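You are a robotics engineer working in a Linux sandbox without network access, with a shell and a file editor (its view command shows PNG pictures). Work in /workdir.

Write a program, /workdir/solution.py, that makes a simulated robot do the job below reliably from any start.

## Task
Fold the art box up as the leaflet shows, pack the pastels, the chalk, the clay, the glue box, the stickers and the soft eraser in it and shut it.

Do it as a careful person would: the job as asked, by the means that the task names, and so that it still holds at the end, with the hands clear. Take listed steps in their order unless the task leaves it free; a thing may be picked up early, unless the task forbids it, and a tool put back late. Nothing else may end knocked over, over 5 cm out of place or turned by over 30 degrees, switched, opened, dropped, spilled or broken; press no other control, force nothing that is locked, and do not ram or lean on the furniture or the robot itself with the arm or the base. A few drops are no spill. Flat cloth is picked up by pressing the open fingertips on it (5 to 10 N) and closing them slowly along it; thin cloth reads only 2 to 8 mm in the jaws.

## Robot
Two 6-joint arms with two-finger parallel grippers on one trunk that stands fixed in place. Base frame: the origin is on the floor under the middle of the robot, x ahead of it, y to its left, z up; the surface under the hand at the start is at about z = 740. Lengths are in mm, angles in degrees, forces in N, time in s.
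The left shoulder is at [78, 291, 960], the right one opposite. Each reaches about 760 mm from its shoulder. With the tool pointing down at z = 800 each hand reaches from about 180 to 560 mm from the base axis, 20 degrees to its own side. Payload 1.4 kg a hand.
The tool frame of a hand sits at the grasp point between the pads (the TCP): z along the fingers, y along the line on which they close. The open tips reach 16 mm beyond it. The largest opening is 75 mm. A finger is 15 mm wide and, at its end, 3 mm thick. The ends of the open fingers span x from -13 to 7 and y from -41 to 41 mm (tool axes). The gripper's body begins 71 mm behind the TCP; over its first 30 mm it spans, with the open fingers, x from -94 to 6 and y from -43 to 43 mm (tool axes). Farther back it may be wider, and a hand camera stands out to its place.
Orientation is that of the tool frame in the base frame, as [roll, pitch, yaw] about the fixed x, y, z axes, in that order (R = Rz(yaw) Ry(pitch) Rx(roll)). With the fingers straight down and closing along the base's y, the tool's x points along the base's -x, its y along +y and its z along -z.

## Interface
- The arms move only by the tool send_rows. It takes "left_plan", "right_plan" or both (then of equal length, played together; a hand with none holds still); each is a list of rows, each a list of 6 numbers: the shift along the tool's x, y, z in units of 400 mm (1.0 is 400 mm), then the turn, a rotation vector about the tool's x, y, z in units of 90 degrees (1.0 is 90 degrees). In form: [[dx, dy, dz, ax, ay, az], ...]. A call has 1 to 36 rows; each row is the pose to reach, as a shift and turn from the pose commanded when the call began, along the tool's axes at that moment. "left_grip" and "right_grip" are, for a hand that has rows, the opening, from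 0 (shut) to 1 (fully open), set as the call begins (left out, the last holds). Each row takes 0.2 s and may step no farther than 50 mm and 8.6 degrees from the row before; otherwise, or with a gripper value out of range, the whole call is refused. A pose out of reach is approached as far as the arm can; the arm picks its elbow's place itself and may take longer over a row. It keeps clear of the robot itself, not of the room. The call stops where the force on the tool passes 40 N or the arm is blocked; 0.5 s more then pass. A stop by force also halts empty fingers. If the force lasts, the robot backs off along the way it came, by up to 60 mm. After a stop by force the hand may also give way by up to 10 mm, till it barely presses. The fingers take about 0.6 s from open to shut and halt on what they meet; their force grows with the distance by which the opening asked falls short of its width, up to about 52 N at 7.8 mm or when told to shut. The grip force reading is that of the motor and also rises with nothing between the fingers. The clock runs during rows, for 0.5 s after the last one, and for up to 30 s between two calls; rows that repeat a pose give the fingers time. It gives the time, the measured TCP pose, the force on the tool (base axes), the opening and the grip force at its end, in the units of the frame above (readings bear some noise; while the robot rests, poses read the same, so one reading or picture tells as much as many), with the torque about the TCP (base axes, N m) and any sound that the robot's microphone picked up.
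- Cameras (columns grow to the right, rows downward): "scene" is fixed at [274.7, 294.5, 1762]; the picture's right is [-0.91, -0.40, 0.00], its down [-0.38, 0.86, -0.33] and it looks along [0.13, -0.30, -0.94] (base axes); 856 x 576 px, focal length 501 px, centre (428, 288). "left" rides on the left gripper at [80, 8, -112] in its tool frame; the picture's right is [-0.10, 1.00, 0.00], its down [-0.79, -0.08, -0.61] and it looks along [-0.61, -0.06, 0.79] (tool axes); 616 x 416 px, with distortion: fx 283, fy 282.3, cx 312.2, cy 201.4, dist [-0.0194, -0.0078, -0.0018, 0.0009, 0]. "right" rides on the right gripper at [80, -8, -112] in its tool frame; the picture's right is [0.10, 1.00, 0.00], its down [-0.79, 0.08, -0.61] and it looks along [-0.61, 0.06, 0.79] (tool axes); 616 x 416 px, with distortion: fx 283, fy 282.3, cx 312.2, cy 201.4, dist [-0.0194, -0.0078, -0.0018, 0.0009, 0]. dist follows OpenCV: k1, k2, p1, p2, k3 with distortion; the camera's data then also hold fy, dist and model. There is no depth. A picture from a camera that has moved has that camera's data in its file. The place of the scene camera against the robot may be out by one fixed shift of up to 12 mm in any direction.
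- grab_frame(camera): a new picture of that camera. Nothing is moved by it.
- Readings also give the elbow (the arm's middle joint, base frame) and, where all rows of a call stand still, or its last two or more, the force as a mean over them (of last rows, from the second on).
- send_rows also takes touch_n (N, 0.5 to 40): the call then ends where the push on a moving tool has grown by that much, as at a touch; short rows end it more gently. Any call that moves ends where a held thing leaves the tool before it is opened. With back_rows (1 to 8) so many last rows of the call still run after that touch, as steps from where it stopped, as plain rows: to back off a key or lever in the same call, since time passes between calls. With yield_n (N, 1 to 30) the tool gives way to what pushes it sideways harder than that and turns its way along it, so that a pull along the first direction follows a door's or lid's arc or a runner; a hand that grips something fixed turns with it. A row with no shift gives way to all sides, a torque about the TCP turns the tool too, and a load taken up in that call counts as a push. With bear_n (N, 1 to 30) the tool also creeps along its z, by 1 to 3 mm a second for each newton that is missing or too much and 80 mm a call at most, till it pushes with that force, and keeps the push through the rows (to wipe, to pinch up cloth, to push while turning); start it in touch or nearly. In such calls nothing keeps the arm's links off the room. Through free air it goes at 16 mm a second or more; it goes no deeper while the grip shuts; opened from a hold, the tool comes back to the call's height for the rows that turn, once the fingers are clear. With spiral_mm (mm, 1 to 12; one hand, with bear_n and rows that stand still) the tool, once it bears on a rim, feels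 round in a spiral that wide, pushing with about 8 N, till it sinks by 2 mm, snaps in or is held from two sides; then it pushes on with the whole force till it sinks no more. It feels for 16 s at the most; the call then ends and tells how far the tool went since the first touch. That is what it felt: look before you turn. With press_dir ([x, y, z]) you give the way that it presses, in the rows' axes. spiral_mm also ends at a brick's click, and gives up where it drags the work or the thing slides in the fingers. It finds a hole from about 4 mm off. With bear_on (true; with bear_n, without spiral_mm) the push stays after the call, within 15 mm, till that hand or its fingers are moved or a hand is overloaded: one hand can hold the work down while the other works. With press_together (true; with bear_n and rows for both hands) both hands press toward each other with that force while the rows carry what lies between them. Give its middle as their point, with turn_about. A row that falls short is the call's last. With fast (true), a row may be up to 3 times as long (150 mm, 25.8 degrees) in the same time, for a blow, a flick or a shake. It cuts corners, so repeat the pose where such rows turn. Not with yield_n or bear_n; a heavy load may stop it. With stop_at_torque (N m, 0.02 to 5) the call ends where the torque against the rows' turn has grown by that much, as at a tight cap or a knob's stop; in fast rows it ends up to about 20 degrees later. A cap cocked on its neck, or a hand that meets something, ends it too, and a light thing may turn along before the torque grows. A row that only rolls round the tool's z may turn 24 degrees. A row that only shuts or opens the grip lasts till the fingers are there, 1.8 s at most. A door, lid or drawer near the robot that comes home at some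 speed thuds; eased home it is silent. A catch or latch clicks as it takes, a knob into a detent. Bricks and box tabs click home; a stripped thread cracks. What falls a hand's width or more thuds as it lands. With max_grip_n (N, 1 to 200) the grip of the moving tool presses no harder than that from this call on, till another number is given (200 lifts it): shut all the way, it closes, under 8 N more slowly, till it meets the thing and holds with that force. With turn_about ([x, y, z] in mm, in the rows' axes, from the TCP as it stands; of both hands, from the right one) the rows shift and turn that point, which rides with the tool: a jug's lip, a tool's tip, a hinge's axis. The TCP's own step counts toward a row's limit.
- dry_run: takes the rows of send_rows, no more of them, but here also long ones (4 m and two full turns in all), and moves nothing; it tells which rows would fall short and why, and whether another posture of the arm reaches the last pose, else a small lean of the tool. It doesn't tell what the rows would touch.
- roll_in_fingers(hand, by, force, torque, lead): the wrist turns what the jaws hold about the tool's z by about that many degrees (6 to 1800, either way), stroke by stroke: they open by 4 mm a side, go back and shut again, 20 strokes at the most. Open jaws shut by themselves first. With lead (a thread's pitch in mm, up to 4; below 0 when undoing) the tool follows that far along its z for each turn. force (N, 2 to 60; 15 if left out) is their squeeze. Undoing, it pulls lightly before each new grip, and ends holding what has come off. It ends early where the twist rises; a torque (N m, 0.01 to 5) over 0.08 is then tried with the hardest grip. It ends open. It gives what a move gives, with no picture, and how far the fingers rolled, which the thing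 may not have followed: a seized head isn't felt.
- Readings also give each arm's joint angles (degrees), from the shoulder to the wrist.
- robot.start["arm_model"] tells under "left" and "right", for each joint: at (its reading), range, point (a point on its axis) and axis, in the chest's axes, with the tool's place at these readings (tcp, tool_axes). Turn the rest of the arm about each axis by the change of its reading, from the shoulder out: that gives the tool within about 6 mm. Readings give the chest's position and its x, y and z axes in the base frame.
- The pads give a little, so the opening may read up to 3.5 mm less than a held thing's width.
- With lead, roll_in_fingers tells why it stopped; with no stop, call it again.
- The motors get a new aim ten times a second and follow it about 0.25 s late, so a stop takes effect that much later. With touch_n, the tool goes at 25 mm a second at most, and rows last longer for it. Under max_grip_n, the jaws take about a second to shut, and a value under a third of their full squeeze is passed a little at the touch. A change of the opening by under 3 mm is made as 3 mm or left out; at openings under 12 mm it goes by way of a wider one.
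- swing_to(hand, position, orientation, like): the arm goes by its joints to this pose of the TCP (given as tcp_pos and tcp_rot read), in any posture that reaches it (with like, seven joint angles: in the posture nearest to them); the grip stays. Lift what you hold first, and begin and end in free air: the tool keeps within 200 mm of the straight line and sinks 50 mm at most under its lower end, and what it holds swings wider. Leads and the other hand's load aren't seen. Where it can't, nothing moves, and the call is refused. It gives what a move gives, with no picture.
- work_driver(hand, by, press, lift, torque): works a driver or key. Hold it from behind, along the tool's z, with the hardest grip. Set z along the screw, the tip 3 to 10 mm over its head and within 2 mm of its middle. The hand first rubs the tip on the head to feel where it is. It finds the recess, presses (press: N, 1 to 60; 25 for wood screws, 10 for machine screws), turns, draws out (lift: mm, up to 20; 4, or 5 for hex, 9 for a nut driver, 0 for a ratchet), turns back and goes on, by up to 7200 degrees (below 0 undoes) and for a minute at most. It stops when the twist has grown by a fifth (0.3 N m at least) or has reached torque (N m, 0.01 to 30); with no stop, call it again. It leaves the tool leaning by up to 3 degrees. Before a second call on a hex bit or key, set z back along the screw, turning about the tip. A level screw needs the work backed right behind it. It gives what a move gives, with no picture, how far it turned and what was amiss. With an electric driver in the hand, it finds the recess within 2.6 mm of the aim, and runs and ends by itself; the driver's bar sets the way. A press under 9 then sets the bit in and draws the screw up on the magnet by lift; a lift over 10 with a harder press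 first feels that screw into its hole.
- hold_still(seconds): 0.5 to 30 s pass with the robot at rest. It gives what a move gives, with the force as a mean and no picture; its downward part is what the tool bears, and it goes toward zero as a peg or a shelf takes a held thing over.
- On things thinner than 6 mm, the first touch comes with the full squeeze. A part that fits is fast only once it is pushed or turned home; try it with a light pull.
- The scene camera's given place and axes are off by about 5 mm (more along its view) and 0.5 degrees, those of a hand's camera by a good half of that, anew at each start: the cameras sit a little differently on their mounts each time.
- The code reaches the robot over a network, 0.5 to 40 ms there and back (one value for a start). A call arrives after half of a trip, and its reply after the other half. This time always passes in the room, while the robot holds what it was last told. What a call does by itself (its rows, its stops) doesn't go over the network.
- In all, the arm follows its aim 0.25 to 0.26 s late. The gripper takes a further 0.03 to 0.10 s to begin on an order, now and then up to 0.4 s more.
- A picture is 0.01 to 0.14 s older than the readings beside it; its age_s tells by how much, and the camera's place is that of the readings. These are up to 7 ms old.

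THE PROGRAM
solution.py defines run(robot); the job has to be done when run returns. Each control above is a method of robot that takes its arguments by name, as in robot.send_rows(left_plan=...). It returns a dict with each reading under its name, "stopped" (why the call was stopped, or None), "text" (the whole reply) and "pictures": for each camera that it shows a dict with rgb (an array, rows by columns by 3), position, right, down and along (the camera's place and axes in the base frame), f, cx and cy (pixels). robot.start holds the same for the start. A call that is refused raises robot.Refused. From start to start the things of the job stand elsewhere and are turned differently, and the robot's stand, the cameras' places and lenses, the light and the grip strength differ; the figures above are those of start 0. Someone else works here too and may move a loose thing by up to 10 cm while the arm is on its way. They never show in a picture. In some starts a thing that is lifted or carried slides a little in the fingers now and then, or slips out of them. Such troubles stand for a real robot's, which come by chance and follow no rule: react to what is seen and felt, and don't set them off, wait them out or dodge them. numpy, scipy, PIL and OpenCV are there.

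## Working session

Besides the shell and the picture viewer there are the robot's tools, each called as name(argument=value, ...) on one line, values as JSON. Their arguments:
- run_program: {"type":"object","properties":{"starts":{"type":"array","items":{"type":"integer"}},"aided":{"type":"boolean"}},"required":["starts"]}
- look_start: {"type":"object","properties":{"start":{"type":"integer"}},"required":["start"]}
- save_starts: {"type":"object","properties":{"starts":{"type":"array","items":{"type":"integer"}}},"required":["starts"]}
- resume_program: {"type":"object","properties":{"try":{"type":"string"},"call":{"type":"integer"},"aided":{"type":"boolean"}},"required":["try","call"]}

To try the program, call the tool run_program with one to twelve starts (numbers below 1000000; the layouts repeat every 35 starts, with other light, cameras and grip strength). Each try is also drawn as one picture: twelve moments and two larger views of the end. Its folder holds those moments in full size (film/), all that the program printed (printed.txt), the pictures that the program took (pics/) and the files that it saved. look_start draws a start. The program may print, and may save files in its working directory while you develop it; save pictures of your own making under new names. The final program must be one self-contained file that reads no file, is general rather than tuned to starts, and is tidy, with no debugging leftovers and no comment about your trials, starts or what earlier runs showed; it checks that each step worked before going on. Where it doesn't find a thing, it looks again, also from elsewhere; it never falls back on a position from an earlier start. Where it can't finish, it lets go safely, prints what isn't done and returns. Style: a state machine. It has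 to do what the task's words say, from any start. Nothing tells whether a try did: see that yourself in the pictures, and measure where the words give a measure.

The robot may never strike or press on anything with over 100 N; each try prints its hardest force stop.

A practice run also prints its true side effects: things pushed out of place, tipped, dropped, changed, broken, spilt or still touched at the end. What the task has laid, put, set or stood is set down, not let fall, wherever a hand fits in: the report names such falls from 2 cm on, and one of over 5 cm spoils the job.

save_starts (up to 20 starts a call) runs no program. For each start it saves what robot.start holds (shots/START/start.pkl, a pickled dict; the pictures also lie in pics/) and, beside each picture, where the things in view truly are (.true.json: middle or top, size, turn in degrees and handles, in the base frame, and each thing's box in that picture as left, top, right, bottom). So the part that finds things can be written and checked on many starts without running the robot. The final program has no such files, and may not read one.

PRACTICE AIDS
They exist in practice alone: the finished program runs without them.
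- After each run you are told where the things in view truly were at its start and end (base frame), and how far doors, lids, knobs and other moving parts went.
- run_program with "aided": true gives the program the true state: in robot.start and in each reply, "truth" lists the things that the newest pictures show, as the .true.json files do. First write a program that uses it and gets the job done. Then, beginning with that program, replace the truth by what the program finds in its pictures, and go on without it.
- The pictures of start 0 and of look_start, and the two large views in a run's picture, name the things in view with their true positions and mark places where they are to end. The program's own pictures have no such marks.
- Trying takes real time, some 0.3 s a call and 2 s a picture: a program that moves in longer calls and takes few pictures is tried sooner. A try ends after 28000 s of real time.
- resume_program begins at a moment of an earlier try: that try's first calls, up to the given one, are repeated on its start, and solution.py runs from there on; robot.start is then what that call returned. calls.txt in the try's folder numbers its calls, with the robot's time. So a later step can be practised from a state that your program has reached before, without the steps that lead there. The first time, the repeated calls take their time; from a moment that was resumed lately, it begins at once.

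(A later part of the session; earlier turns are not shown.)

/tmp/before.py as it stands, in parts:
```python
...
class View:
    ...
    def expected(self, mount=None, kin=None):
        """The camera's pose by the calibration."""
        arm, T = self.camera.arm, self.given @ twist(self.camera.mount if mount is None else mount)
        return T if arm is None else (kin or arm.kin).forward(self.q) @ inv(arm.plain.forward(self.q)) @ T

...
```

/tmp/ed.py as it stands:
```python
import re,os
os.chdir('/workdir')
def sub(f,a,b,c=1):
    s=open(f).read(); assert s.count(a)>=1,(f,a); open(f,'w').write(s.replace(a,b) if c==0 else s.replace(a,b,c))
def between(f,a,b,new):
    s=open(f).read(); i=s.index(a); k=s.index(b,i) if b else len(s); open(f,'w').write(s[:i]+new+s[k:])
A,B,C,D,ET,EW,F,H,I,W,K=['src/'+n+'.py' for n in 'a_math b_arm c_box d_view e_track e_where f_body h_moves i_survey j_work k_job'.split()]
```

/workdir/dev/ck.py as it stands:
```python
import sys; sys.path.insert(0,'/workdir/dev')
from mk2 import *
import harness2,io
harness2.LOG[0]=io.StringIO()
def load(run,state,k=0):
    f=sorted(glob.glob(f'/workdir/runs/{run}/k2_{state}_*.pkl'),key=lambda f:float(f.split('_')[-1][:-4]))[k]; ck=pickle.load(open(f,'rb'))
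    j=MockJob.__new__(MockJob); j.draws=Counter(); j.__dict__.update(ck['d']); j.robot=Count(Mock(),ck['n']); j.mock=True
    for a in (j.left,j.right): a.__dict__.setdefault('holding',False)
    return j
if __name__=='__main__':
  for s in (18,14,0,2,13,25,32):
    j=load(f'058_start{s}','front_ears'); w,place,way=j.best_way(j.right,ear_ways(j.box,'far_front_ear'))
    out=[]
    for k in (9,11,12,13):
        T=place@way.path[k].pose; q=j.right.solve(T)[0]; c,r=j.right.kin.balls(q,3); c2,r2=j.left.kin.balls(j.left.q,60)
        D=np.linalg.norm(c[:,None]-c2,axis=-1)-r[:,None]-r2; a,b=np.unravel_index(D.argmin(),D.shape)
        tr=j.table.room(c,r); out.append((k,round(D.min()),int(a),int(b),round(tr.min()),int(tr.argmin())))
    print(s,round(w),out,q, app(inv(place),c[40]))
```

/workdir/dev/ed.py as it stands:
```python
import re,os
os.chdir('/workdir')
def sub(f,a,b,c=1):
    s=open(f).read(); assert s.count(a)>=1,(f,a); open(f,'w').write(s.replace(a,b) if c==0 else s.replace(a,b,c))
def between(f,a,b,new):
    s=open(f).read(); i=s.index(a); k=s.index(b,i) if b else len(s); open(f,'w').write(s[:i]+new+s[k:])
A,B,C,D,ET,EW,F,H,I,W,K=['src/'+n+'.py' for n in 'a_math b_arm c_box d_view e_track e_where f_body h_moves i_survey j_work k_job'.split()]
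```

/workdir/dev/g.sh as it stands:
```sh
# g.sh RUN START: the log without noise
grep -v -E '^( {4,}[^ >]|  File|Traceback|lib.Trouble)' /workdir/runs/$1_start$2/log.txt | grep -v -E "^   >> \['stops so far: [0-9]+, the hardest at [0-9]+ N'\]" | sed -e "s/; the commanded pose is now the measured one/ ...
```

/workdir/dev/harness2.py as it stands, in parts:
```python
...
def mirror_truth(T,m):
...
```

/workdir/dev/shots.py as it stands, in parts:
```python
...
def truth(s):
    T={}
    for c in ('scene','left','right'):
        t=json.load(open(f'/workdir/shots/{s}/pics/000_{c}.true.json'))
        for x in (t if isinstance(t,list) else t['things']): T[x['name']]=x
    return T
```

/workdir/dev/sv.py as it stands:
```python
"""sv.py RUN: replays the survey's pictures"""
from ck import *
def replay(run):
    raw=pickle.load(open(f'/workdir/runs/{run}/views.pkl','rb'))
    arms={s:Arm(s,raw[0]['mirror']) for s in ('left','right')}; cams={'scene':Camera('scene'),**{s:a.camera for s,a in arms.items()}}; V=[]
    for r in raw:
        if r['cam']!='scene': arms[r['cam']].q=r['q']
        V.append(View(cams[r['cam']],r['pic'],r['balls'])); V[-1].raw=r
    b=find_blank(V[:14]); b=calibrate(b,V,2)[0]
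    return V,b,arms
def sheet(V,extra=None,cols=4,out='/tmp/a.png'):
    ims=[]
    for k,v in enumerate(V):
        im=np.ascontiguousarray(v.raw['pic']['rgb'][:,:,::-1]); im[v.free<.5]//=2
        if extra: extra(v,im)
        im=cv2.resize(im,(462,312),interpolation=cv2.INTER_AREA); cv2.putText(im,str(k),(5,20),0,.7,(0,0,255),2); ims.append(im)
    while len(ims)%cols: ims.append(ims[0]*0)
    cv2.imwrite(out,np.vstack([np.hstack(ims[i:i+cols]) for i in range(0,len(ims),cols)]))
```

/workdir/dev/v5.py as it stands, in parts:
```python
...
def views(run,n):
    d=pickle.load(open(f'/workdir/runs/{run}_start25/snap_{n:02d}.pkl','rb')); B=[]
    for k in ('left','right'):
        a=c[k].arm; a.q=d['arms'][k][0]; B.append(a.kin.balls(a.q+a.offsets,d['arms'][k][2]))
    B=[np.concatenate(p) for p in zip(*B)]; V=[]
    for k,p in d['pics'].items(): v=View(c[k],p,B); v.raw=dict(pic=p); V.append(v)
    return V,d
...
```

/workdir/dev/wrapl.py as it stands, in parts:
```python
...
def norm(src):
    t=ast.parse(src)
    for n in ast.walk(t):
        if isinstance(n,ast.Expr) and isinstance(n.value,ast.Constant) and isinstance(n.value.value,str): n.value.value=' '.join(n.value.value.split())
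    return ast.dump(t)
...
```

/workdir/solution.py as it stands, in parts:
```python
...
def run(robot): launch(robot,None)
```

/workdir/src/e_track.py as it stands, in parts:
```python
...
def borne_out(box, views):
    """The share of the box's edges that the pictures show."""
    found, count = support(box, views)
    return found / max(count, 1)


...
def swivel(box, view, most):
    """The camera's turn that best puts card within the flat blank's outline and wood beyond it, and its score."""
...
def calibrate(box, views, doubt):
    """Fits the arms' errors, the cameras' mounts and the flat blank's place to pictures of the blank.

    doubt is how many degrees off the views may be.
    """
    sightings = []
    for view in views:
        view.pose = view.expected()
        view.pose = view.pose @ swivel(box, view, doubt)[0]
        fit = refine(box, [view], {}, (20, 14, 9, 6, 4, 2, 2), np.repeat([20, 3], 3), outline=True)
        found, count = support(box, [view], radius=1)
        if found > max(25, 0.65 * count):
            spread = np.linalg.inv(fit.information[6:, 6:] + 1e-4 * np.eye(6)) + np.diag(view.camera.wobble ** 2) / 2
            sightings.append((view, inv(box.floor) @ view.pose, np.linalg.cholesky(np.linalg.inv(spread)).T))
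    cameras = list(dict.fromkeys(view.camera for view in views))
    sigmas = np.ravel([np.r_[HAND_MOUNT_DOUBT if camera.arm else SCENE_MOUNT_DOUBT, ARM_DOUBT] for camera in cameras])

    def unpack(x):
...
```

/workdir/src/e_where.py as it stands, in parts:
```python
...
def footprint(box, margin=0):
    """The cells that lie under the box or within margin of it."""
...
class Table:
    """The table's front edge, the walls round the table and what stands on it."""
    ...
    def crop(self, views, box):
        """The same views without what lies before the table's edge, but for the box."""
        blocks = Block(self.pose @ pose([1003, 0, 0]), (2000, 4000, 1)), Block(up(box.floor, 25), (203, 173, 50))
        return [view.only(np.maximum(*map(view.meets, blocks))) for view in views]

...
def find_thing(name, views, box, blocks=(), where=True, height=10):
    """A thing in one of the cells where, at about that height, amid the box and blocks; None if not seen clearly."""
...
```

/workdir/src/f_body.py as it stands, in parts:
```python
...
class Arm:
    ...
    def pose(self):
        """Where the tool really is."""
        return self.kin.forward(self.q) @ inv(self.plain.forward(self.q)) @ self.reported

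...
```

```bash
cd /workdir/dev; cat > e14.py <<'E'
from ed import *
sub(ET,"""    doubt is how many degrees off the views may be.
""","""    doubt is how many degrees off the hands' views may be; the scene camera is always near its given place.
""")
sub(ET,"""        view.pose = view.expected()
        view.pose = view.pose @ swivel(box, view, doubt)[0]
""","""        view.pose = view.expected() if view.camera.arm else view.given
        view.pose = view.pose @ swivel(box, view, doubt if view.camera.arm else 1.5)[0]
""")
E
python3 e14.py; cat > q36.py <<'E'
from sv import *
import multiprocessing,shots
def one(run):
    try:
        raw=pickle.load(open(f'/workdir/runs/{run}/views.pkl','rb'))
    except Exception: return run,'none'
    V,b,arms=replay(run); tb=Table(V,b,[]); C=tb.crop(V,b)
    n=int(run.split('start')[-1]); T={t['name']:t for t in mirror_truth(list(shots.truth(n%35).values()),raw[0]['mirror'])}
    out=[]
    for k in THINGS:
        bl=find_thing(k,C,b,[],tb.top()&~footprint(b)); out.append(None if bl is None else '?' if k not in T else int(np.linalg.norm(bl.pose[:2,3]-T[k]['centre'][:2])))
    sc=[v for v in V if not v.camera.arm]
    return run,sc[0].camera.mount,[int(100*borne_out(b,[v])) for v in sc],b.floor[:2,3]-T['art box']['centre'][:2],out,[round(e) for w,e in tb.walls]
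if __name__=='__main__':
    with multiprocessing.Pool(2) as p:
        for r in p.imap(one,sys.argv[1:]): print(*r,flush=True)
E
time python3 q36.py 081_start2323 $(cd ../runs; ls -d 081_* 078_* | grep -v 2323)
```

```text
081_start2323 [-4.   0.3  6.3 -0.4 -0.2 -0.2] [94, 91, 92, 93, 94, 93, 92, 93] [-1.5 -1.1] [1, 2, 2, 1, 1, 1] [528]
078_start2206 [-2.2  0.7  2.  -0.  -0.2 -0.3] [96, 91, 96, 95] [-0.   2.3] [3, 3, 2, 2, 2, 2] [470]
078_start2209 [ 0.1  1.8 10.2  0.3  0.6  0. ] [95, 95, 95, 95, 96, 95, 95, 96] [0.1 0.9] [1, 0, 1, 1, 3, 0] [993, 376]
078_start2210 [-0.2  4.6 10.8 -0.  -0.3  0.1] [96, 96, 96, 95] [ 0.5 -1.3] [0, 2, 1, 0, 1, 1] [428]
078_start2212 [-1.5 -2.5  5.5 -0.1  0.3 -0.2] [92, 95, 95, 95, 95, 93, 96, 96] [1.1 0.9] [2, 1, 2, 2, 1, 1] [984, 376]
078_start2214 [ 0.1 -2.1  4.3 -0.1  0.   0.2] [95, 95, 95, 95] [ 0.7 -0.3] [0, 2, 1, 1, 0, 0] [476]
078_start2215 [-4.1 11.   0.7 -0.3  0.1  0.3] [97, 96, 95, 97] [-1.4 -0.3] [1, 0, 1, 1, 0, 1] [576]
078_start2216 [ 1.1 -2.6 10.6 -0.1  0.  -0. ] [95, 95, 95, 96] [ 0.  -0.5] [1, 3, 0, 0, 0, 0] [476]
078_start2221 [ 1.8  5.9 14.5 -0.   0.2 -0. ] [95, 96, 96, 96] [ 1.  -0.8] [1, 1, 2, 0, 0, 1] [528]
078_start2224 [ 2.9  2.5  8.1 -0.6  0.5 -0.1] [92, 93, 93, 93] [-0.4 -0.8] [2, 4, 2, 2, 1, 1] [572]
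078_start2226 [-0.1  1.3 16.5 -0.1  0.3 -0.1] [93, 95, 95, 94] [ 0.5 -1. ] [1, 2, 2, 1, 1, 2] [528]
078_start2244 [-1.9  3.1  3.1 -0.1  0.2 -0.3] [95, 93, 95, 94, 94, 94, 94, 95] [-0.3  1.9] [1, 1, 2, 2, 3, 1] [992, 381]
078_start2247 [-1.3 -0.1  7.2 -0.4  0.1 -0.4] [96, 95, 95, 96, 95, 96, 95, 95] [1.  0.7] [2, 1, 2, 2, 2, 1] [987, 376]
081_start2310 [ 0.5 -2.9  6.5  0.2 -0.2 -0.2] [96, 96, 96, 96] [-0.   0.5] [1, 2, 1, 2, 1, 1] [476]
081_start2312 [-3.9  3.6  2.6 -0.3  0.4 -0.1] [94, 94, 95, 95] [ 0.6 -0.1] [0, 1, 1, 0, 0, 1] [524]
081_start2313 [ 1.5 -0.5  6.4 -0.2  0.1  0. ] [96, 96, 96, 96] [ 0.3 -2. ] [2, 2, 2, 2, 0, 2] [480]
081_start2316 [ 2.   0.7 14.7 -0.1 -0.2 -0.2] [96, 96, 96, 96] [-0.9  0.8] [2, 0, 0, 1, 1, 1] [476]
081_start2318 [ 1.9  6.9 -5.  -0.8 -0.5 -0.1] [97, 96, 97, 96] [-0.4 -1.6] [2, 2, 1, 2, 3, 3] [572]
081_start2322 [ 1.9  0.5  9.1 -0.1  0.  -0.1] [97, 97, 97, 97] [-0.2 -0.9] [0, 0, 0, 0, 1, 1] [476]
081_start2324 [-2.7 -2.6 17.9 -0.1 -0.3  0. ] [94, 94, 95, 95] [-0.1  3.4] [4, 3, 4, 4, 2, 4] [472]
081_start2325 [-2.4 -6.1 11.2 -0.1  0.4 -0.1] [96, 97, 97, 97] [0.  2.1] [2, 1, 2, 2, 2, 3] [476]
081_start2334 [-1.6 -1.6  8.  -0.1 -0.1 -0. ] [93, 93, 93, 93] [-0.1 -0.5] [1, 0, 1, 1, 0, 1] [576]
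081_start2338 [-2.5  0.8 18.6 -0.2  0.   0.1] [93, 95, 95, 94] [0.1 0.3] [1, 2, 0, 1, 0, 1] [476]
081_start2344 [ 3.8  1.3 10.2 -0.3 -0.2 -0.3] [95, 96, 96, 96] [-1.2  0.3] [0, 0, 1, 2, 2, 1] [428]
real	4m53.821s
user	9m23.821s
sys	0m12.787s
```

```bash
cd /workdir; cat src/j_work.py
```

```text
# ---------------------------------------------------------------- working on the box

class Worker(Lookout):
    """Plans and does the single moves on the box."""
    hold = None  # the right hand's pose in the box's frame while it holds the front wall
    pressing = False  # whether the left hand holds the floor down
    locked = False  # whether the front wall is locked

    def follow(self, arm, path, opening=None, **options):
        """Moves through steps that are given in the box's frame."""
        self.go({arm: steps(path, self.box.floor)}, {} if opening is None else {arm: opening}, **options)

    def follow_both(self, left_path, right_path, openings=(), **options):
        self.go({self.left: steps(left_path, self.box.floor), self.right: steps(right_path, self.box.floor)}, openings, **options)

    def approach(self, arm, path, opening):
        self.travel(arm, self.box.floor @ steps(path)[0].pose, opening)

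    def lift_off(self, arm, height=60):
        self.go({arm: [up(arm.pose, 5), up(arm.pose, height)]})

    def hold_down(self, arm, path, opening):
        self.approach(arm, path, opening)
        self.follow(arm, path[1], wait=1)
        self.follow(arm, path[2:], stride=5, wait=1)

    def hook(self, arm, path):
        self.approach(arm, path, HOOK_OPENING)
        self.follow(arm, path[1], wait=1)
        self.follow(arm, path[2:4], stride=5, wait=1)
        self.follow(arm, path[4:6], stride=5, wait=1)
        self.follow(arm, path[6:], stride=8, turn=5)

    def settle(self, arm, T):
        """Goes to a pose close by and makes up for the arm's friction; gives the shift that this took."""
        self.go({arm: T}, stride=10, wait=1)
        miss = (T[:3, 3] - arm.pose[:3, 3]) * [1, 1, 0]
        if np.linalg.norm(miss) > 1.5:
            self.go({arm: pose(miss) @ T}, wait=1)
        return pose(miss)

    def drag(self, paths, checks=()):
        """Draws something along the table under the shut fingers of one hand or both.

        It ends early if at one of the steps in checks the fingers have come off.
        """
        for arm in filter(paths.get, (self.right, self.left)):
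            self.grip(arm, 0, 1)
            self.travel(arm, paths[arm][0].pose)
            paths[arm] = steps(paths[arm], self.settle(arm, paths[arm][1].pose))
        self.go({arm: path[2] for arm, path in paths.items()}, stride=5, wait=1)
        [self.rep('poked', arm) for arm in paths]
        for first, last in zip((3, *checks), (*checks, None)):
            if all(arm.pose[2, 3] > arm.goal[2, 3] - 12 for arm in paths):
                self.go({arm: path[first:last] for arm, path in paths.items()}, stride=10, turn=3, wait=2)
                [self.rep('drawn', arm) for arm in paths]
        self.go({arm: [up(arm.pose, 3), up(arm.pose, 40)] for arm in paths}, stride=8)

    def drag_margin(self, arm, poses, force):
        """The joints' margins while a hand draws something through some poses, and as it is lifted off."""
        q = arm.pushing(arm.solve(poses)[0], pull_along(poses, force))
        return np.min([slack_of(q) + 4, arm.trunk_room(q) - 16, arm.solve(up(poses, 40))[1] + 4], 0)

    def best_pokes(self, arm, floors, rows):
        """The poses of a hand that stays on one spot of the card, as far as it can, through some places of the box."""
        def flat_under(spot):
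            return any(abs(self.box[name][2, 2]) > 0.995 and outside(self.box.corners(name)[:, :2], app(self.box.floor, spot)) < -10
                       for name in NAMES)

        best = -np.inf, []
        for spot, stance in itertools.product(filter(flat_under, itertools.product((0, -65, 65), rows, [CARD / 2])), STANCES):
            points = np.array([app(floor, spot) for floor in floors])
            poses = pokes(arm, points, *stance)
            margins = np.minimum(self.drag_margin(arm, poses, 12), self.table.depth(points) - 15)
            if margins[0] > 6:
                margins = np.min([margins] + [self.margin(arm, up(poses, height), 0, skip=['partner']) for height in (0, 40)], 0)
            count = (margins > 6).cumprod().sum()
            worth = 30 * count + margins[:count].min(initial=20) + (abs(spot[1]) - abs(spot[0])) / 12 - abs(stance[0]) / 4
            best = max(best, (worth, poses[:count]), key=lambda pair: pair[0])
        return best[1]

    def plan_drag(self, place):
        """The places through which the box can be drawn toward a place, and the hands' poses.

        The box lags behind the fingers, so they go farther than it is to. One hand alone cannot turn it.
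        """
        here, front, back, lag = self.box.floor, (-115, -55), (113, 175, 230, 280), 0.8
        for goal, rows in ((place, {self.left: back, self.right: front}), (pose(place[:3, 3], here[:3, :3]), {self.right: front + (55,)})):
            travel = max(np.linalg.norm(app(goal, spot) - app(here, spot)) for spot in ([0, -115, 0], [0, 280, 0]))
            parts = np.linspace(0, np.clip(230 / (travel + 1), 0.5, 1 / lag), 9)
            poses = {arm: self.best_pokes(arm, [blend(here, goal, part) for part in parts], rows[arm]) for arm in rows}
            count = min(map(len, poses.values())) if len(rows) > 1 else min(len(poses[self.right]), 4)
            if count > 2:
                return [blend(here, goal, lag * part) for part in parts[:count]], {arm: path[:count] for arm, path in poses.items()}
        raise NoWay('the hands cannot draw the box to its place')

    def drag_box(self, floors, poses, force):
        self.drag({arm: drag_path(path, force) for arm, path in poses.items()})
        self.box, self.pressing = self.box.but(floors[-1]), False
        self.look(2.5 * ON_TABLE)

    def hold_floor(self, place):
        """Holds the floor down with the left hand; a box that has strayed from its place is drawn back first."""
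        if (gap(self.box.floor, place) > [35, 8]).any():
            self.lift_off(self.left, 70 * self.pressing)
            self.drag_box(*self.plan_drag(place), 10)
            self.rest(self.right)
        if not self.pressing:
            on_top = (opening for opening in (OPEN, 50, 25) if self.table.depth(app(self.box.floor, [-opening / 2 - 4, 84, 0])) > 28)
            self.hold_down(self.left, FLOOR_PRESS, next(on_top, 0))
            self.pressing = True

    def hold_front(self):
        if self.hold is None:
            self.approach(self.right, up(FRONT_HOLD, 55), 28)
            self.follow(self.right, FRONT_HOLD, wait=1)
            self.grip(self.right, 0, max_grip_n=200)
            self.rep('front', self.right)
            if not 5 < self.right.opening < 14:
                raise Trouble('the front wall is not in the jaws')
            self.hold = FRONT_HOLD
        if self.pressing:
            self.lift_off(self.left, 70)
            self.pressing = False

    def release_front(self):
        if self.hold is not None:
            self.grip(self.right, 30)
            self.lift_off(self.right, 55)
            self.hold = None

    def room_for(self, box, fixed_only=False):
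        """The least room round a box."""
        rim = rim_of(box)[::4]
        return min(block.room(rim, 0).min() for block in [TRUNK, self.table] + ([] if fixed_only else self.things()))

    def leeway(self, box):
        """What it is worth that a box leaves room round itself, and over each thing for a hand."""
        rim = rim_of(box)[::4]
        rooms = [block.room(rim * [1, 1, 0] + [0, 0, block.pose[2, 3]], 0).min() for block in self.things()]
        return min(self.room_for(box), 40) / 5 + sum(min(room - 60, 0) / 4 for room in rooms)

    def places(self, wanted=None):
        """The places (worth, pose) for the box: the nearer to the wanted place or to where it is, the better.

        At a wanted place it is let go, so the table has to reach under its back wall, where the lid weighs on it.
        """
        here = self.box.floor
        if self.hold is None:
            shifts = itertools.product((0, 7, 14, 21), (0, -12, 12)) if self.pressing else [(0, 0)]
            return [(-5 * any(shift) - np.hypot(*shift) / 8, pose([*shift, 0]) @ here) for shift in shifts]
        grid = itertools.product(range(345, 521, 25), range(-180, 96, 25), range(-38, 46, 8))
        places = [T for T in itertools.starmap(on_table, grid) if self.table.depth(T[:3, 3]) > 70]
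        if wanted is None:
            return [(0, here)] + [(-3 - gap(here, T) @ [0.02, 0.1], T) for T in places]
        return [(self.leeway(self.box.but(T)) - gap(wanted, T) @ [0.1, 0.25] + min(self.table.depth(app(T, [0, 100, 0])) - 35, 0), T)
                for T in [here] + places]

    def best_way(self, arm, ways, places=None):
        """The best of some ways to do a step: (worth, place for the box, way), or None."""
        partner, options, best = self.other(arm), [], None
        costs, spots = map(np.array, zip(*places or [(0, self.box.floor)]))

        @functools.cache
        def free(k):
            boxes = (self.box.but(blend(self.box.floor, spots[k], part)) for part in (1, 0.7, 0.35))
            return k == 0 or min(self.room_for(box, fixed_only=self.pressing) for box in boxes) > 12

        for way in ways:
            if self.hold is not None and way.partner is None:
                way = way._replace(partner=[box.floor @ self.hold for box in way.states])
            slack = arm.solve(spots[:, None] @ poses_of(way.path))[1].min(1)
            if way.partner:
                slack = np.minimum(slack, partner.solve(spots[:, None] @ np.array(way.partner))[1].min(1))
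            options += [(way.worth + costs[k], min(slack[k], 12), k, way) for k in np.flatnonzero(slack > 2)]
        options = (option for option in sorted(options, key=lambda option: -option[0] - option[1]) if free(option[2]))
        for worth, margin, k, way in itertools.islice(options, 1500):
            least = max(2, best[0] - worth) if best else 2
            if best and margin <= least:
                break
            postures = arm.solve(spots[k] @ poses_of(way.path))[0]
            others = partner.solve(spots[k] @ np.array(way.partner))[0] if way.partner else [None] * len(postures)
            for box, q, opening, other in list(zip(way.states, postures, way.openings, others))[::-1]:
                box = box.but(spots[k] @ box.floor)
                margin = min(margin, self.room(arm, q, opening, box, other, PANELS))
                if other is not None and margin > least:
                    margin = min(margin, self.room(partner, other, 20, touching=PANELS, skip=[*PANELS, 'partner']))
                if self.hold is not None and margin > least:
                    margin = min(margin, self.room_for(box))
                if margin <= least:
                    break
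            else:
                best = worth + margin, spots[k], way
        return best

    def choose(self, arm, ways, wanted=None):
        """Chooses one of some ways to do a step and a place for the box, and takes the box there."""
        for _ in range(4):
            best = self.best_way(arm, ways, self.places(wanted))
            if best is None:
                break
            _, place, way = best
            self.log('plan', round(best[0]), *[(place[:2, 3].round(), round(yaw_of(place)))] * int(gap(place, self.box.floor).max() > 0.1))
            if gap(place, self.box.floor).max() < 0.1:
                return way
            if not self.pressing:
                self.present(place)
                return way
            self.nudge(place)
            if self.best_way(arm, [way]):
                return way
        raise NoWay(f'the {arm.name} hand cannot reach its work')

    def nudge(self, place):
        """Slides the box a little way under the hand that holds it down; the soft arm has to go some way farther."""
        shift = place[:3, 3] - self.box.floor[:3, 3]
        poses, force = [self.left.goal, pose(shift + 8 * unit(shift)) @ self.left.goal], FLOOR_PRESS[-1].force
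        self.go({self.left: drag_path(poses, 12)[2:]}, stride=5, wait=2)
        self.go({self.left: Step(pose(shift) @ poses[0], force)}, stride=5, wait=1)
        self.box = self.box.but(place)
        self.look()

    def present(self, place):
        """Slides the box to a place by its front wall, its back raised off the table."""
        lift = 12 if self.box.angles['back'] < 15 else 3
        self.travel(self.left, pose([330, 380, 960], FRONT_GRIP))
        self.go({self.right: [floor @ self.hold for floor in (tilted(self.box.floor, lift), tilted(place, lift), place)]},
                turn=5, wait=1)
        self.box = self.box.but(place)
        self.look(back=(-5, 60))

    def slip_over(self, arm, grip):
        self.travel(arm, grip @ pose([0, 0, -FOLD_ENTRY]), FOLD_OPENING)
        self.go({arm: grip}, wait=1)

    def fold(self, arm, panel, ways, dwell=0):
        """Grips a panel, takes the box through the states of one of the ways, and lets go.

        A crease that is folded right over is held there for dwell rows, so that it springs back less.
        """
        way = self.choose(arm, ways)
        grip = inv(way.states[1][panel]) @ way.path[1].pose
        states = [box.but(self.box.floor @ box.floor) for box in way.states[1:-1]]
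        if gap(states[0].floor, self.box.floor)[1] > 5:
            self.go({self.right: states[0].floor @ self.hold}, turn=4, wait=1)
            self.box = self.box.but(states[0].floor)
            self.look(IN_HAND, back=(-20, 10))

        def both(states):
            paths = {arm: [box[panel] @ grip for box in states]}
            return paths if self.hold is None else {**paths, self.right: [box.floor @ self.hold for box in states]}

        self.slip_over(arm, self.box[panel] @ grip)
        self.go(both(states[:1]), {arm: 0}, wait=3, max_grip_n=200)
        self.rep('grip', arm)
        if arm.opening < 1:
            raise Trouble(f'the {panel.replace("_", " ")} is not in the jaws')
        self.go(both(states[1:13]), wait=1 + dwell * (states[12].angles[panel] > 135))
        self.rep('bent', arm)
        self.go(both(states[13:]), wait=1)
        self.box = states[-1]
        self.grip(arm, 12, 2)
        self.grip(arm, 25, 1)
        self.go({arm: arm.goal @ pose([0, 0, -FOLD_ENTRY])})

    def sweep(self, arm, way):
        self.approach(arm, way.path, way.openings[0])
        self.follow(arm, way.path[1], wait=1)
        for opening, stage in itertools.groupby(zip(way.openings[2:], way.path[2:]), key=lambda pair: pair[0]):
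            self.follow(arm, [step for _, step in stage], opening, stride=10, wait=0 if opening else 2, max_grip_n=200)
            self.rep(f'swept {opening}', arm)


# ---------------------------------------------------------------- moving things

GRIP_FORCE, DRAW_FORCE, OVER_WALLS = 12, 9, 62
Load = namedtuple('Load', 'name pose size')  # what a hand carries, with its pose in the tool frame


class Mover(Worker):
    """Picks things up and sets them down."""

    def __init__(self, robot):
        super().__init__(robot)
        self.draws = Counter()  # how often each thing has been drawn

    def thing_margin(self, arm, poses, opening, name):
        """The margins of a hand that works on a thing while the other one rests."""
        partner = self.other(arm)
        return self.margin(arm, poses, opening, other=partner.solve(REST[partner.side])[0], touching=['floor'], skip=[name])

    def plan_move(self, name, targets, block=None):
        """The best arm, grasp and target (worth, pose) for moving a thing; None if there is none."""
        if not targets:
            return None
        block, best = block or self.blocks[name], (-np.inf, None)
        choices, (worths, goals) = grasps(block.size), map(np.array, zip(*targets))
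        for arm in (self.left, self.right):
            def margins(poses, openings, height):
                return np.minimum(np.min([self.thing_margin(arm, up(poses, h), openings, name) for h in (0, height / 2, height)], 0), 8)

            picks = margins(block.pose @ np.array([g.pose for g in choices]), [min(g.width + 26, OPEN) for g in choices], 40)
            for grasp, margin in sorted(zip(choices, picks), key=lambda pair: -pair[0].worth - pair[1]):
                if margin > 2 and grasp.worth + margin + worths.max() + 8 > best[0]:
                    puts = margins(goals @ grasp.held, grasp.width + 8, OVER_WALLS)
                    scores = np.where(puts > 0, grasp.worth + margin + worths + puts, -np.inf)
                    best = max(best, (scores.max(), (arm, grasp, goals[scores.argmax()])), key=lambda pair: pair[0])
        return best[1]

    def can_lift(self, name):
        return self.plan_move(name, [(0, self.blocks[name].pose)]) is not None

    def slides(self, name):
        """The free ways (worth, shifts, arm) along which one of the arms might draw a thing over the table."""
        others = [other.room for key, other in self.blocks.items() if key != name] + [functools.partial(self.box.room, skip=['floor'])]
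        outline = self.blocks[name].outline()
        crowding = min([room(outline, 0).min() for room in others] + [self.table.depth(outline).min() - 10])
        for turn, length in itertools.product(range(0, 360, 15), (25, 60, 100, 140, 180)):
            shifts = np.linspace(0, length, 7)[:, None] * Rz(turn)[:, 0]
            swept = outline + shifts[1:, None]
            rooms = np.min([room(swept, 0) for room in others] + [self.table.depth(swept) - 10], (0, 2))
            steady = min(*handle_on(self.blocks[name], shifts[-1])[1], 12)
            for arm in (self.left, self.right):
                awkward = stretch(arm, swept[-1].mean(0)) / 12 + max(stretch(arm, outline.mean(0)) - 250, 0) / 6
                if rooms.min() > min(10, crowding - 1):
                    yield min(rooms[-1], 40) / 3 + min(rooms.min(), 25) / 3 + 1.5 * steady - awkward - length / 50, shifts, arm

    def plan_draw(self, name, targets, tries):
        """The best way (arm, the thing at its end, the hand's poses) to draw a thing to where it can be picked up.

        The more tries there have been, the more it is left to chance, so that one that failed is not made over again.
        """
        block, fallback, random = self.blocks[name], None, np.random.default_rng(tries)

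        def awkward(block):
            return min(stretch(arm, block.pose[:3, 3]) for arm in (self.left, self.right))

        def strain(stance):
            return np.abs(stance) @ [0.17, 0.03, 0.03] + 8 * (abs(stance[0]) > 45)

        @functools.cache
        def stances(arm):
            toward = unit((arm.kin.base - block.pose[:3, 3]) * [1, 1, 0])
            points = np.outer((-12, 0, 12), toward) + up(block.pose, block.size[2] / 2)[:3, 3]
            margins = self.thing_margin(arm, np.array([pokes(arm, points, *stance) for stance in ALL_STANCES]), 0, name).max(1)
            worths = {stance: min(margin, 20) - strain(stance) for stance, margin in zip(ALL_STANCES, margins) if margin > 0}
            return sorted(worths, key=worths.get)[-25:]

        def ways(arm, shifts):
            toward = unit((arm.kin.base - block.pose[:3, 3]) * [1, 1, 0]) @ block.pose[:3, :2]
            middle, spare = handle_on(block, shifts[-1])
            offsets = [np.clip(part * toward, np.minimum(11 - spare, 0), np.maximum(spare - 11, 0)) for part in (0, 30, -30)]
            for offset, stance in itertools.product(offsets, stances(arm)):
                poses = pokes(arm, app(block.pose, [*middle + offset, block.size[2] / 2]) + shifts, *stance)
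                margin = arm.solve(poses)[1].min() > 3 and min(self.drag_margin(arm, poses, DRAW_FORCE).min(), 15)
                margin = margin > 3 and min(self.thing_margin(arm, poses, 0, name).min(), margin)
                if margin > 3:
                    yield margin - strain(stance) - np.linalg.norm(offset) / 4, poses

        for _, shifts, arm in sorted(self.slides(name), key=lambda slide: random.normal(0, 0.7 * tries) - slide[0])[:60]:
            _, poses = max(ways(arm, shifts), key=lambda way: way[0], default=(0, None))
            end = Block(pose(shifts[-1]) @ block.pose, block.size)
            if poses is not None and self.plan_move(name, targets, end):
                return arm, end, poses
            if poses is not None and awkward(end) < awkward(block) - 35:
                fallback = fallback or (arm, end, poses)
        return fallback

    def relays(self, name, targets):
        """Free places (worth, pose) close by, to which a thing can be shifted so as to be taken on to a target."""
        block = self.blocks[name]
        if not self.can_lift(name):
            return []
        spots = [Block(pose([*block.pose[:2, 3] + shift, TABLE + block.size[2] / 2], Rz(yaw)), block.size)
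                 for shift in itertools.product(range(-100, 101, 20), repeat=2) for yaw in range(0, 180, 45)]
        spots = [spot for spot in spots if self.table.depth(spot.pose[:3, 3]) > 35
                 and min(other.room(spot.outline(), 0).min() for other in [self.box, *self.things(but=name)]) > 15]
        spots.sort(key=lambda spot: max(stretch(arm, spot.pose[:3, 3]) for arm in (self.left, self.right)))
        return [(0, spot.pose @ pose(R=Rz(yaw))) for spot in spots[:20] if self.plan_move(name, targets, spot) for yaw in (0, 180)]

    def hover(self, arm, T, opening):
        """Goes to where the hand's camera sees what lies at a grasp, and takes pictures."""
        poses = np.array([T @ pose([0, 0, -back]) for back in range(120, 39, -20)])
        margins = np.minimum(self.margin(arm, poses, opening), 8)
        if margins.max() < 0:
            return []
        self.travel(arm, poses[margins.argmax()], opening)
        return [self.see(arm.camera), self.see(self.scene)]

    def still_there(self, arm, name, T):
        """Looks at a thing from over a pose, and tells whether it and the others lie as they were thought to."""
        before = self.blocks[name]
        self.rest(self.other(arm))
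        views = self.hover(arm, T, OPEN)
        self.find_again(name, views)
        block = self.blocks[name] = self.blocks[name].aligned(before)
        self.log('  pick', name, arm.side, gap(block.pose, before.pose))
        others_moved = views and self.notice_moves(views)
        return not others_moved and block.size == before.size and (gap(block.pose, before.pose) < [8, 8]).all()

    def check_neighbours(self, name):
        """Looks closely at the things that may have come to lie next to one."""
        for key, block in list(self.blocks.items()):
            if key in THINGS and key != name and not self.box.holds(block) and gap(block.pose, self.blocks[name].pose)[0] < 200:
                self.find_again(key, looks=1)

    def draw(self, name, arm, end, poses):
        before = self.blocks[name]
        if self.still_there(arm, name, poses[0]):
            self.drag({arm: drag_path(pose(self.blocks[name].pose[:3, 3] - before.pose[:3, 3]) @ poses, DRAW_FORCE)}, checks=(4, 6))
            self.blocks[name] = end
            self.find_again(name, self.hover(arm, poses[-1], OPEN))
            self.log('  drawn', name, gap(self.blocks[name].aligned(end).pose, end.pose))

    def grasp(self, name, arm, grasp):
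        """Tries to pick a thing up, and tells whether it is in the hand."""
        if not self.still_there(arm, name, self.blocks[name].pose @ grasp.pose):
            return False
        T = self.blocks[name].pose @ grasp.pose
        self.travel(arm, up(T, 32), min(grasp.width + 26, OPEN))
        self.settle(arm, T)
        self.rep('at ' + name, arm)
        down = arm.pose[2, 3] < T[2, 3] + 7
        if down:
            self.grip(arm, 0, 6, max_grip_n=GRIP_FORCE)
        if down and abs(arm.opening - grasp.width + 1.5) < 5:
            arm.load = Load(name, inv(grasp.held), self.blocks.pop(name).size)
        else:
            self.grip(arm, min(grasp.width + 26, OPEN))
        self.go({arm: [up(T, 15), up(T, 40)]}, stride=10)
        self.rep('lifted', arm)
        if not down:
            self.check_neighbours(name)
        return arm.load is not None

    def riders(self, name):
        """The things that lie on a thing."""
        block = self.blocks[name]
        return [key for key, other in self.blocks.items() if key in THINGS and other.bottom() > block.bottom() + 6
                and block.room(other.outline() * [1, 1, 0] + [0, 0, block.top()], 0).min() < 1]

    def bring_nearer(self, name, targets):
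        """Shifts or draws a thing toward where it can be taken to a target; False if there is no way to."""
        relays = self.relays(name, targets)
        if self.plan_move(name, relays):
            return self.move_thing(name, relays)
        plan = self.plan_draw(name, targets, self.draws[name])
        if plan is not None:
            self.log('draw', name, self.blocks[name].pose[:2, 3].round(), plan[1].pose[:2, 3].round())
            self.draws[name] += 1
            self.draw(name, *plan)
        return plan is not None

    def pick(self, name, targets):
        """Picks a thing up, freeing it and bringing it nearer if need be. Gives arm, grasp and target, or None."""
        for rider in self.riders(name):
            self.park(rider, [self.box])
        for _ in range(8):
            plan = self.plan_move(name, targets)
            if plan is None and not self.bring_nearer(name, targets):
                return None
            if plan is not None and self.grasp(name, *plan[:2]):
                return plan
        raise Trouble(f'the hand does not get hold of the {name}')

    def move_thing(self, name, targets):
        """Takes a thing to one of the targets and looks where it lies; False if there is no way to."""
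        plan = self.pick(name, targets)
        if plan is None:
            return False
        arm, grasp, target = plan
        T, size = target @ grasp.held, arm.load.size
        self.travel(arm, up(T, OVER_WALLS))
        self.settle(arm, up(T, 12))
        self.go({arm: Step(pose((T[:3, 3] - arm.pose[:3, 3]) * [0.5, 0.5, 0]) @ T, (0, 0, -2))}, stride=4, wait=1)
        self.rep('put', arm)
        self.grip(arm, grasp.width + 8)
        arm.load, self.blocks[name] = None, Block(target, size)
        self.go({arm: [up(T, 20), up(T, OVER_WALLS)]}, stride=12)
        self.find_again(name, looks=1)
        self.log('  put', name, gap(self.blocks[name].aligned(Block(target, size)).pose, target))
        return True

    def free_spots(self, name, boxes):
        """The best places (worth, pose) for a thing, clear of these boxes: on the table, or else on another thing."""
        block, found = self.blocks[name], []
        radius, height = np.hypot(*block.size[:2]) / 2, block.size[2] / 2
        spots = np.array(list(itertools.product(range(130, 631, 20), range(-700, 701, 20), [TABLE + height])))
        room = np.min([other.room(spots, radius + 25 * (key == 'table')) for key, other in self.blocks.items() if key != name]
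                      + [box.room(spots, radius + 10) for box in boxes] + [self.table.depth(spots) - radius + 5], 0)
        for arm in (self.left, self.right):
            worth = np.minimum(room, 40) / 4 - np.maximum(stretch(arm, spots), 70) / 10 - np.linalg.norm(spots - block.pose[:3, 3], axis=1) / 60
            worth[room <= 20] = -np.inf
            found += [(worth[k], pose(spots[k], Rz(yaw))) for k in np.argsort(-worth)[:25] if room[k] > 20 for yaw in range(0, 360, 90)]
        for key, base in self.blocks.items():
            if key in THINGS and key != name and base.size[1] >= 30 and base.bottom() < TABLE + 2 and not self.riders(key):
                T = base.pose @ pose([0, 0, base.size[2] / 2 + height])
                if min(box.room(Block(T, block.size).outline() * [1, 1, 0] + [0, 0, TABLE], 0).min() for box in boxes) > 25:
                    found += [(-18 - gap(T, block.pose)[0] / 60, T @ pose(R=Rz(yaw))) for yaw in (0, 180)]
        return found

    def park(self, name, boxes):
        if not self.move_thing(name, self.free_spots(name, boxes)):
            raise Trouble(f'the {name} cannot be moved to a better place')

    def let_go(self, arm):
        """Frees a hand after trouble: what it carries is set down where it is, and it backs away."""
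        load, arm.load = arm.load, None
        if load is not None:
            T = arm.pose @ load.pose
            self.blocks[load.name] = Block(pose([*T[:2, 3], TABLE + load.size[2] / 2], Rz(yaw_of(T))), load.size)
            if arm.opening > 20 and 'left the tool' not in str(self.reply['stopped']):
                with contextlib.suppress(Trouble):
                    self.go({arm: up(arm.pose, self.blocks[load.name].pose[2, 3] - T[2, 3])}, touch_n=6)
        with contextlib.suppress(Trouble):
            self.go({arm: arm.pose}, {arm: min(arm.opening + 20, OPEN)}, wait=3, max_grip_n=200)
        if arm.pose[2, 3] < TABLE + 130:
            ways = np.array([up(arm.pose @ pose([0, 0, -back]), 60 - back) for back in (60, 40, 20, 0)])
            ways = steps(list(ways[np.argsort(-np.minimum(self.margin(arm, ways, arm.opening, touching=()), 10), kind='stable')]))
            try:
                self.go({arm: ways[0]}, stride=12)
            except Trouble:
                for way in ways:
                    with contextlib.suppress(Trouble, self.robot.Refused):
                        self.anchor(arm, arm.command_for(way))
                        break
        return load
```

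```bash
cd /workdir; grep -n "1.5)\[0\]" src/e_track.py; sh dev/g.sh 081 2313 220 | tail -42
```

```text
206:        view.pose = view.pose @ swivel(box, view, doubt if view.camera.arm else 1.5)[0]
  found pastels [289.5 363.5 748.5] err [1.4 0.5 0.5] 0 (92, 54, 17) tilt 0 views 2
  pick pastels left [3.1 0.4]
  at pastels: l tip [-14.9 405.2   2.5] err [1.1 0.3 0.9] [ 0.  -0.3  0. ] F [-0.5  0.5  1.6] w 75.1
  lifted: l tip [-17.6 404.9  38.9] err [-1.5 -0.  -2.7] [-0.1  0.3  0.1] F [ 0.1  0.2 -0.7] w 53.4
CARRY depth 84 83 130 top 202
   >> ['stopped in row 4 (left hand): the held thing left the tool']
PRINT pack: an arm was stopped in row 4 (left hand): the held thing left the tool
== recover at call 354, 701 s, cpu 1.0
  CLOSE left -10 [  4.6 398.    1.6]
   >> ["stopped in row 4 (left hand): the force on the tool changed by as much as was asked; the commanded pose now lies on the row's line, as far along as the tool got"]
  CLOSE left 3 [  4.  397.5  17.4]
SNAP 28 look 0.81 [372. -34.] 10 err [-0.1 -1.4 -0.1] tilt 0 top=83/88 flap=96/77
  found pastels [290.6 364.5 748.5] err [0.4 1.6 0.5] 0 (92, 54, 17) tilt 0 views 4
== pack at call 368, 717 s, cpu 0.9
SNAP 29 look 0.76 [372. -34.] 10 err [ 0.3 -1.8  0.3] tilt 0 top=83/88 flap=95/77
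  found pastels [290.3 363.5 748.5] err [0.1 0.6 0.5] 0 (92, 54, 17) tilt 0 views 2
  pick pastels left [1. 0.]
  at pastels: l tip [-10.6 405.3   3. ] err [ 0.9 -0.   1.3] [-0.3 -0.2 -0.2] F [ 0.1 -0.4  0.2] w 75.1
   >> ['stopped in row 5 (left hand): the held thing left the tool']
PRINT pack: an arm was stopped in row 5 (left hand): the held thing left the tool
== recover at call 380, 731 s, cpu 0.7
SNAP 30 look 0.81 [371. -34.] 10 err [-0.3 -2.1  0. ] tilt 0 top=83/88 flap=94/77
  found pastels [289.7 364.  748.5] err [0.5 1.1 0.5] -1 (92, 54, 17) tilt 0 views 4
== pack at call 393, 744 s, cpu 0.9
SNAP 31 look 0.78 [372. -34.] 10 err [-0.3 -2.3  0.3] tilt 0 top=83/88 flap=94/77
  found pastels [290.3 363.9 748.5] err [1.1 1.  0.5] 0 (92, 54, 17) tilt 0 views 2
  pick pastels left [0.6 0.2]
  at pastels: l tip [ -9.8 405.8   2.7] err [ 1.  -0.5  1.4] [-0.2 -0.2 -0.3] F [ 1.1 -0.1  0.5] w 75.1
  lifted: l tip [-12.6 405.5  39.1] err [-1.6 -0.9 -2.2] [-0.1  0.2  0. ] F [ 0.1  0.6 -1.1] w 75.1
  found pastels [291.2 266.5 748.5] err [ 0.2 -0.4  0.5] -1 (92, 54, 17) tilt 0 views 2
  pick pastels left [97.4  0.2]
draw pastels [291. 267.] [465. 220.]
  found pastels [291.6 267.2 748.5] err [0.6 0.2 0.5] 0 (92, 54, 17) tilt 0 views 2
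  pick pastels left [0.7 0.7]
  CLOSE left 0 [ -7.4 303.6  17.4]
  poked: l tip [ -3.3 307.3  17.3] err [ 4.2  3.7 -0.1] [ 1.  -1.1 -0.4] F [ 0.3  0.9 10.5] w 0.0
  CLOSE left 1 [ 19.7 290.9  17.5]
  drawn: l tip [ 24.4 291.   17.7] err [4.6 0.  0.3] [ 0.1 -1.4  0.3] F [-3.5  1.   9.7] w 0.0
  drawn: l tip [ 80.9 265.5  17.7] err [ 6.8 -0.1  0.1] [ 0.1 -2.1  0.5] F [-3.4  1.9 10.2] w 0.0
  drawn: l tip [164.9 227.5  17.5] err [ 9.2 -0.1 -0.3] [-0.1 -2.6  0.4] F [-3.4  1.5  9.6] w 0.0
AttributeError: 'float' object has no attribute 'astype'
```

```bash
cd /workdir; sh dev/g.sh 081 2338 220 | tail -95
```

```text
  poked: r tip [  -2.1 -115.4   -0.6] err [-0.4 -0.4 -2. ] [ 0.  -0.  -0.1] F [ 1.6 -0.7  9. ] w 0.0
  OFF right [50.9 10.1] call 111 [ 21.4  33.6 114.7  25.   90.8   1.6] [ 22.2  36.1 117.   30.   88.    2.4]
  drawn: l tip [ 32.2 282.3   4.1] err [-6.6  4.1  1.1] [0.4 1.2 0.3] F [-4.8  1.9 10.8] w 0.4
  drawn: r tip [-121.4  -77.4    0.4] err [14.1 -0.1 -1.1] [ 0.1 -2.8 -0.2] F [ 5.1 -1.2  8.5] w 0.0
SNAP 3 look 0.96 [434. -92.] -11 err [0.9 0.7 0.3] tilt 0 
== drag_blank at call 112, 204 s, cpu 1.3
SNAP 4 look 0.96 [433. -92.] -11 err [0.1 0.4 0.3] tilt 0 
== hook_side at call 117, 208 s, cpu 0.3
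plan 7
  side: l tip [-106.    16.    97.5] err [ 5.8 -2.6  6.8] [-0.4 -1.8 -0.7] F [ 2.1 -0.8 -1.1] w 2.0
  OFF left [19.   3.4] call 130 [ 50.6  19.6 102.9  19.6  85.4 -56.5] [ 49.7  20.1 101.8  17.1  85.6 -56.4]
== carry_blank at call 133, 245 s, cpu 0.2
  landed: l tip [-120.2   24.8   33.4] err [ 8.3 -4.6 11.2] [-0.7 -2.2 -0.2] F [-0.1  1.2  3.8] w 2.0
SNAP 5 near far 0.92 [415. -80.] -15 err [1.1 0.2 0.1] tilt 0 far=17 near=56
  evidence [[99.0, 118.0], [75.0, 77.0]]
== raise_sides at call 142, 262 s, cpu 0.6
SNAP 6 far far_front_ear 0.87 [412. -81.] -15 err [-0.3 -0.4  0.2] tilt 0 far=90 ffe=-37
  evidence [[134.0, 166.0], [31.0, 35.0]]
== raise_sides at call 154, 300 s, cpu 0.6
SNAP 7 near near_front_ear 0.87 [411. -80.] -15 err [-1.6  0.1 -0. ] tilt 0 near=88 nfe=-37
  evidence [[115.0, 132.0], [44.0, 49.0]]
== raise_sides at call 162, 318 s, cpu 0.5
== front_ears at call 162, 318 s, cpu 0.0
plan 12
  grip: r tip [ 127.2 -114.5   33.6] err [-0.2  3.   0.1] [ 0.6 -0.1  0. ] F [-0.6  0.4 -0. ] w 2.0
  bent: r tip [ 80.2 -48.5  32.5] err [ 2.9 -0.9 -0.8] [-0.6 -0.6  0.4] F [0.8 0.2 0.5] w 2.0
SNAP 8 far_front_ear 0.87 [410. -80.] -16 err [-1.3  0.4 -0. ] tilt 0 ffe=86
  evidence [[52.0, 62.0]]
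== front_ears at call 175, 344 s, cpu 0.6
plan -24
  grip: r tip [-128.1 -116.1   34.8] err [0.4 1.1 2. ] [-0.  -0.2 -0.4] F [0.5 0.2 1.4] w 2.0
  bent: r tip [-54.9 -84.6  37.2] err [4.5 2.4 2.9] [ 0.3 -1.2 -0.2] F [ 0.6  2.2 -0.2] w 2.0
SNAP 9 near_front_ear 0.83 [409. -81.] -16 err [-1.2 -0.3 -0.1] tilt 0 nfe=43
  evidence [[40.0, 51.0]]
== front_ears at call 187, 362 s, cpu 0.6
plan 12
  grip: r tip [ -72.2 -111.2   35.6] err [1.  3.6 1.4] [ 0.7 -0.5 -0.2] F [-0.5  0.4  0.1] w 2.0
  bent: r tip [-77.2 -47.5  35.5] err [1.2 0.  1.5] [-0.1 -0.3 -0.8] F [0.1 1.1 1.3] w 2.0
SNAP 10 near_front_ear 0.87 [409. -81.] -16 err [-1.7 -0.   0.1] tilt 0 nfe=86
  evidence [[74.0, 87.0]]
== front_ears at call 200, 392 s, cpu 0.7
== raise_front at call 200, 392 s, cpu 0.0
SNAP 11 front 0.83 [409. -81.] -15 err [-1.4  0.1 -0.2] tilt 0 ffe=88/85 front=44
  evidence [[89.0, 108.0]]
== roll_front at call 210, 412 s, cpu 0.6
== lock_front at call 219, 427 s, cpu 0.1
  slid: r tip [ -1.3 -83.5  16.8] err [-1.3 -0.3 -0.2] [-0.1  0.1 -0.1] F [-1.2  0.5 12.7] w 9.4
  pressed: r tip [  1.2 -83.1  49.9] err [ 1.2 -0.7 -5.1] [-0.3 -0.4  0. ] F [-0.1 -0.5 22.9] w 0.0
PRINT lock_front: the tabs have not clicked home
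== recover at call 226, 440 s, cpu 0.1
SNAP 12 front top inner 0.88 [408. -83.] -16 err [-1.2 -0.2 -0.3] tilt 0 nfe=90/86 front=52 top=30/47 inner=87/68
SNAP 13 front top inner 0.87 [410. -83.] -15 err [-0.1  0.1 -0.1] tilt 0 nfe=90/86 front=51 top=32/47 inner=87/68
  evidence [[69.0, 84.0], [94.0, 101.0], [121.0, 139.0]]
== roll_front at call 236, 457 s, cpu 1.2
== lock_front at call 248, 479 s, cpu 0.1
  OFF right [41.6  9.8] call 249 [ 20.3  37.7 102.   47.3 100.8  37.5] [ 21.2  38.3 101.8  39.4  94.5  37.8]
  OFF right [42.5  9.9] call 250 [ 18.1  35.  105.6  43.2  96.5  34.5] [ 19.3  35.2 105.4  35.7  90.2  35.8]
  OFF right [39.7  8.4] call 251 [ 17.8  38.4 108.1  37.7  98.2  34. ] [ 19.4  39.6 107.5  31.2  92.4  35.8]
  slid: r tip [ -13.1 -134.     1.4] err [-13.1 -50.8 -15.6] [-10.9   2.2   0.7] F [ 0.1 -5.7  7.4] w 4.7
  OFF right [32.3  2. ] call 254 [ 12.4  28.2 111.7  37.5  92.2  28.6] [ 12.5  32.4 114.   32.6  93.6  28.9]
  pressed: r tip [  -1.7 -142.    43.6] err [ -1.7  -9.1 -11.4] [-2.3  0.1  0.2] F [ 1.3 -0.2 17.2] w 2.0
PRINT lock_front: the tabs have not clicked home
== recover at call 255, 492 s, cpu 0.1
SNAP 14 front top inner 0.83 [408. -84.] -15 err [-1.9 -1.  -0.2] tilt 0 ffe=89/85 nfe=90/85 front=40/21 top=89/35 inner=95/32
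SNAP 15 front top inner 0.82 [408. -84.] -15 err [-1.1 -0.9  0. ] tilt 0 ffe=89/85 nfe=90/85 front=20 top=80/35 inner=101/32
  evidence [[45.0, 52.0], [60.0, 95.0], [78.0, 136.0]]
== roll_front at call 265, 507 s, cpu 1.1
== lock_front at call 277, 529 s, cpu 0.1
  OFF right [46.3 10.9] call 278 [ 20.   38.3 103.2  46.1 101.9  37.2] [ 21.2  38.  102.2  39.2  94.6  37.7]
  OFF right [47.2 10.9] call 279 [ 18.   35.3 106.8  42.1  97.9  34.3] [ 19.3  35.  105.8  35.6  90.3  35.6]
  OFF right [43.1  8.5] call 280 [ 18.   36.5 107.4  40.4  98.3  34. ] [ 19.3  39.3 107.9  31.   92.5  35.7]
  slid: r tip [ -13.2 -132.2   15. ] err [-13.2 -49.   -2. ] [-11.    2.2   0.8] F [ 0.2 -6.  13.8] w 3.1
  OFF right [33.1  2. ] call 283 [ 12.6  28.  111.8  37.6  92.4  28.6] [ 12.8  32.3 114.1  32.6  93.6  29.1]
  pressed: r tip [  -1.2 -140.8   44.5] err [ -1.2  -9.6 -10.5] [-2.3  0.   0.3] F [-0.1  0.  19. ] w 2.0
PRINT lock_front: the tabs have not clicked home
== recover at call 284, 542 s, cpu 0.0
SNAP 16 front top inner 0.82 [407. -84.] -15 err [-1.1 -1.2 -0. ] tilt 0 ffe=89/85 nfe=90/85 front=47/21 top=88/35 inner=97/32
SNAP 17 front top inner 0.84 [408. -83.] -15 err [-0.8 -0.6 -0.2] tilt 0 near=91/88 ffe=89/85 nfe=90/85 front=34/21 top=87/35 inner=95/32
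  evidence [[51.0, 60.0], [91.0, 140.0], [99.0, 124.0]]
== roll_front at call 294, 557 s, cpu 1.2
== lock_front at call 306, 578 s, cpu 0.1
  OFF right [45.5 11.2] call 307 [ 20.1  38.6 102.8  46.4 102.   37.1] [ 21.3  38.  102.3  39.1  94.5  37.5]
  OFF right [47.2 11.3] call 308 [ 18.1  35.4 106.8  42.   98.2  34.3] [ 19.3  35.  105.8  35.5  90.2  35.4]
  OFF right [43.7  8.6] call 309 [ 18.1  36.2 107.4  40.5  98.4  33.8] [ 19.4  39.3 108.   30.9  92.4  35.5]
  slid: r tip [ -12.7 -132.1   16.4] err [-12.7 -48.9  -0.6] [-11.1   2.1   0.9] F [ 1.7 -5.3 15.7] w 3.5
  OFF right [34.1  2.1] call 312 [ 12.7  27.8 111.9  37.7  92.4  28.4] [ 12.8  32.3 114.1  32.5  93.5  28.9]
  pressed: r tip [  -1.5 -140.    45.4] err [-1.5 -8.9 -9.6] [-2.3 -0.1  0.4] F [-1.4 -1.9 19.7] w 2.0
PRINT lock_front: the tabs have not clicked home
== recover at call 313, 592 s, cpu 0.1
SNAP 18 front top inner 0.83 [408. -84.] -15 err [-0.8 -1.   0.3] tilt 0 ffe=89/85 nfe=90/85 front=38/20 top=88/35 inner=95/32
SNAP 19 front top inner 0.80 [408. -84.] -15 err [-1.  -0.4  0. ] tilt 0 ffe=89/85 nfe=90/85 front=47/20 top=84/35 inner=100/32
  evidence [[57.0, 103.0], [85.0, 148.0], [39.0, 60.0]]
== roll_front at call 323, 607 s, cpu 1.1
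PRINT Not done: the box is not folded up, nothing is packed and it is not shut.
== None at call 330, 612 s, cpu 0.0
```

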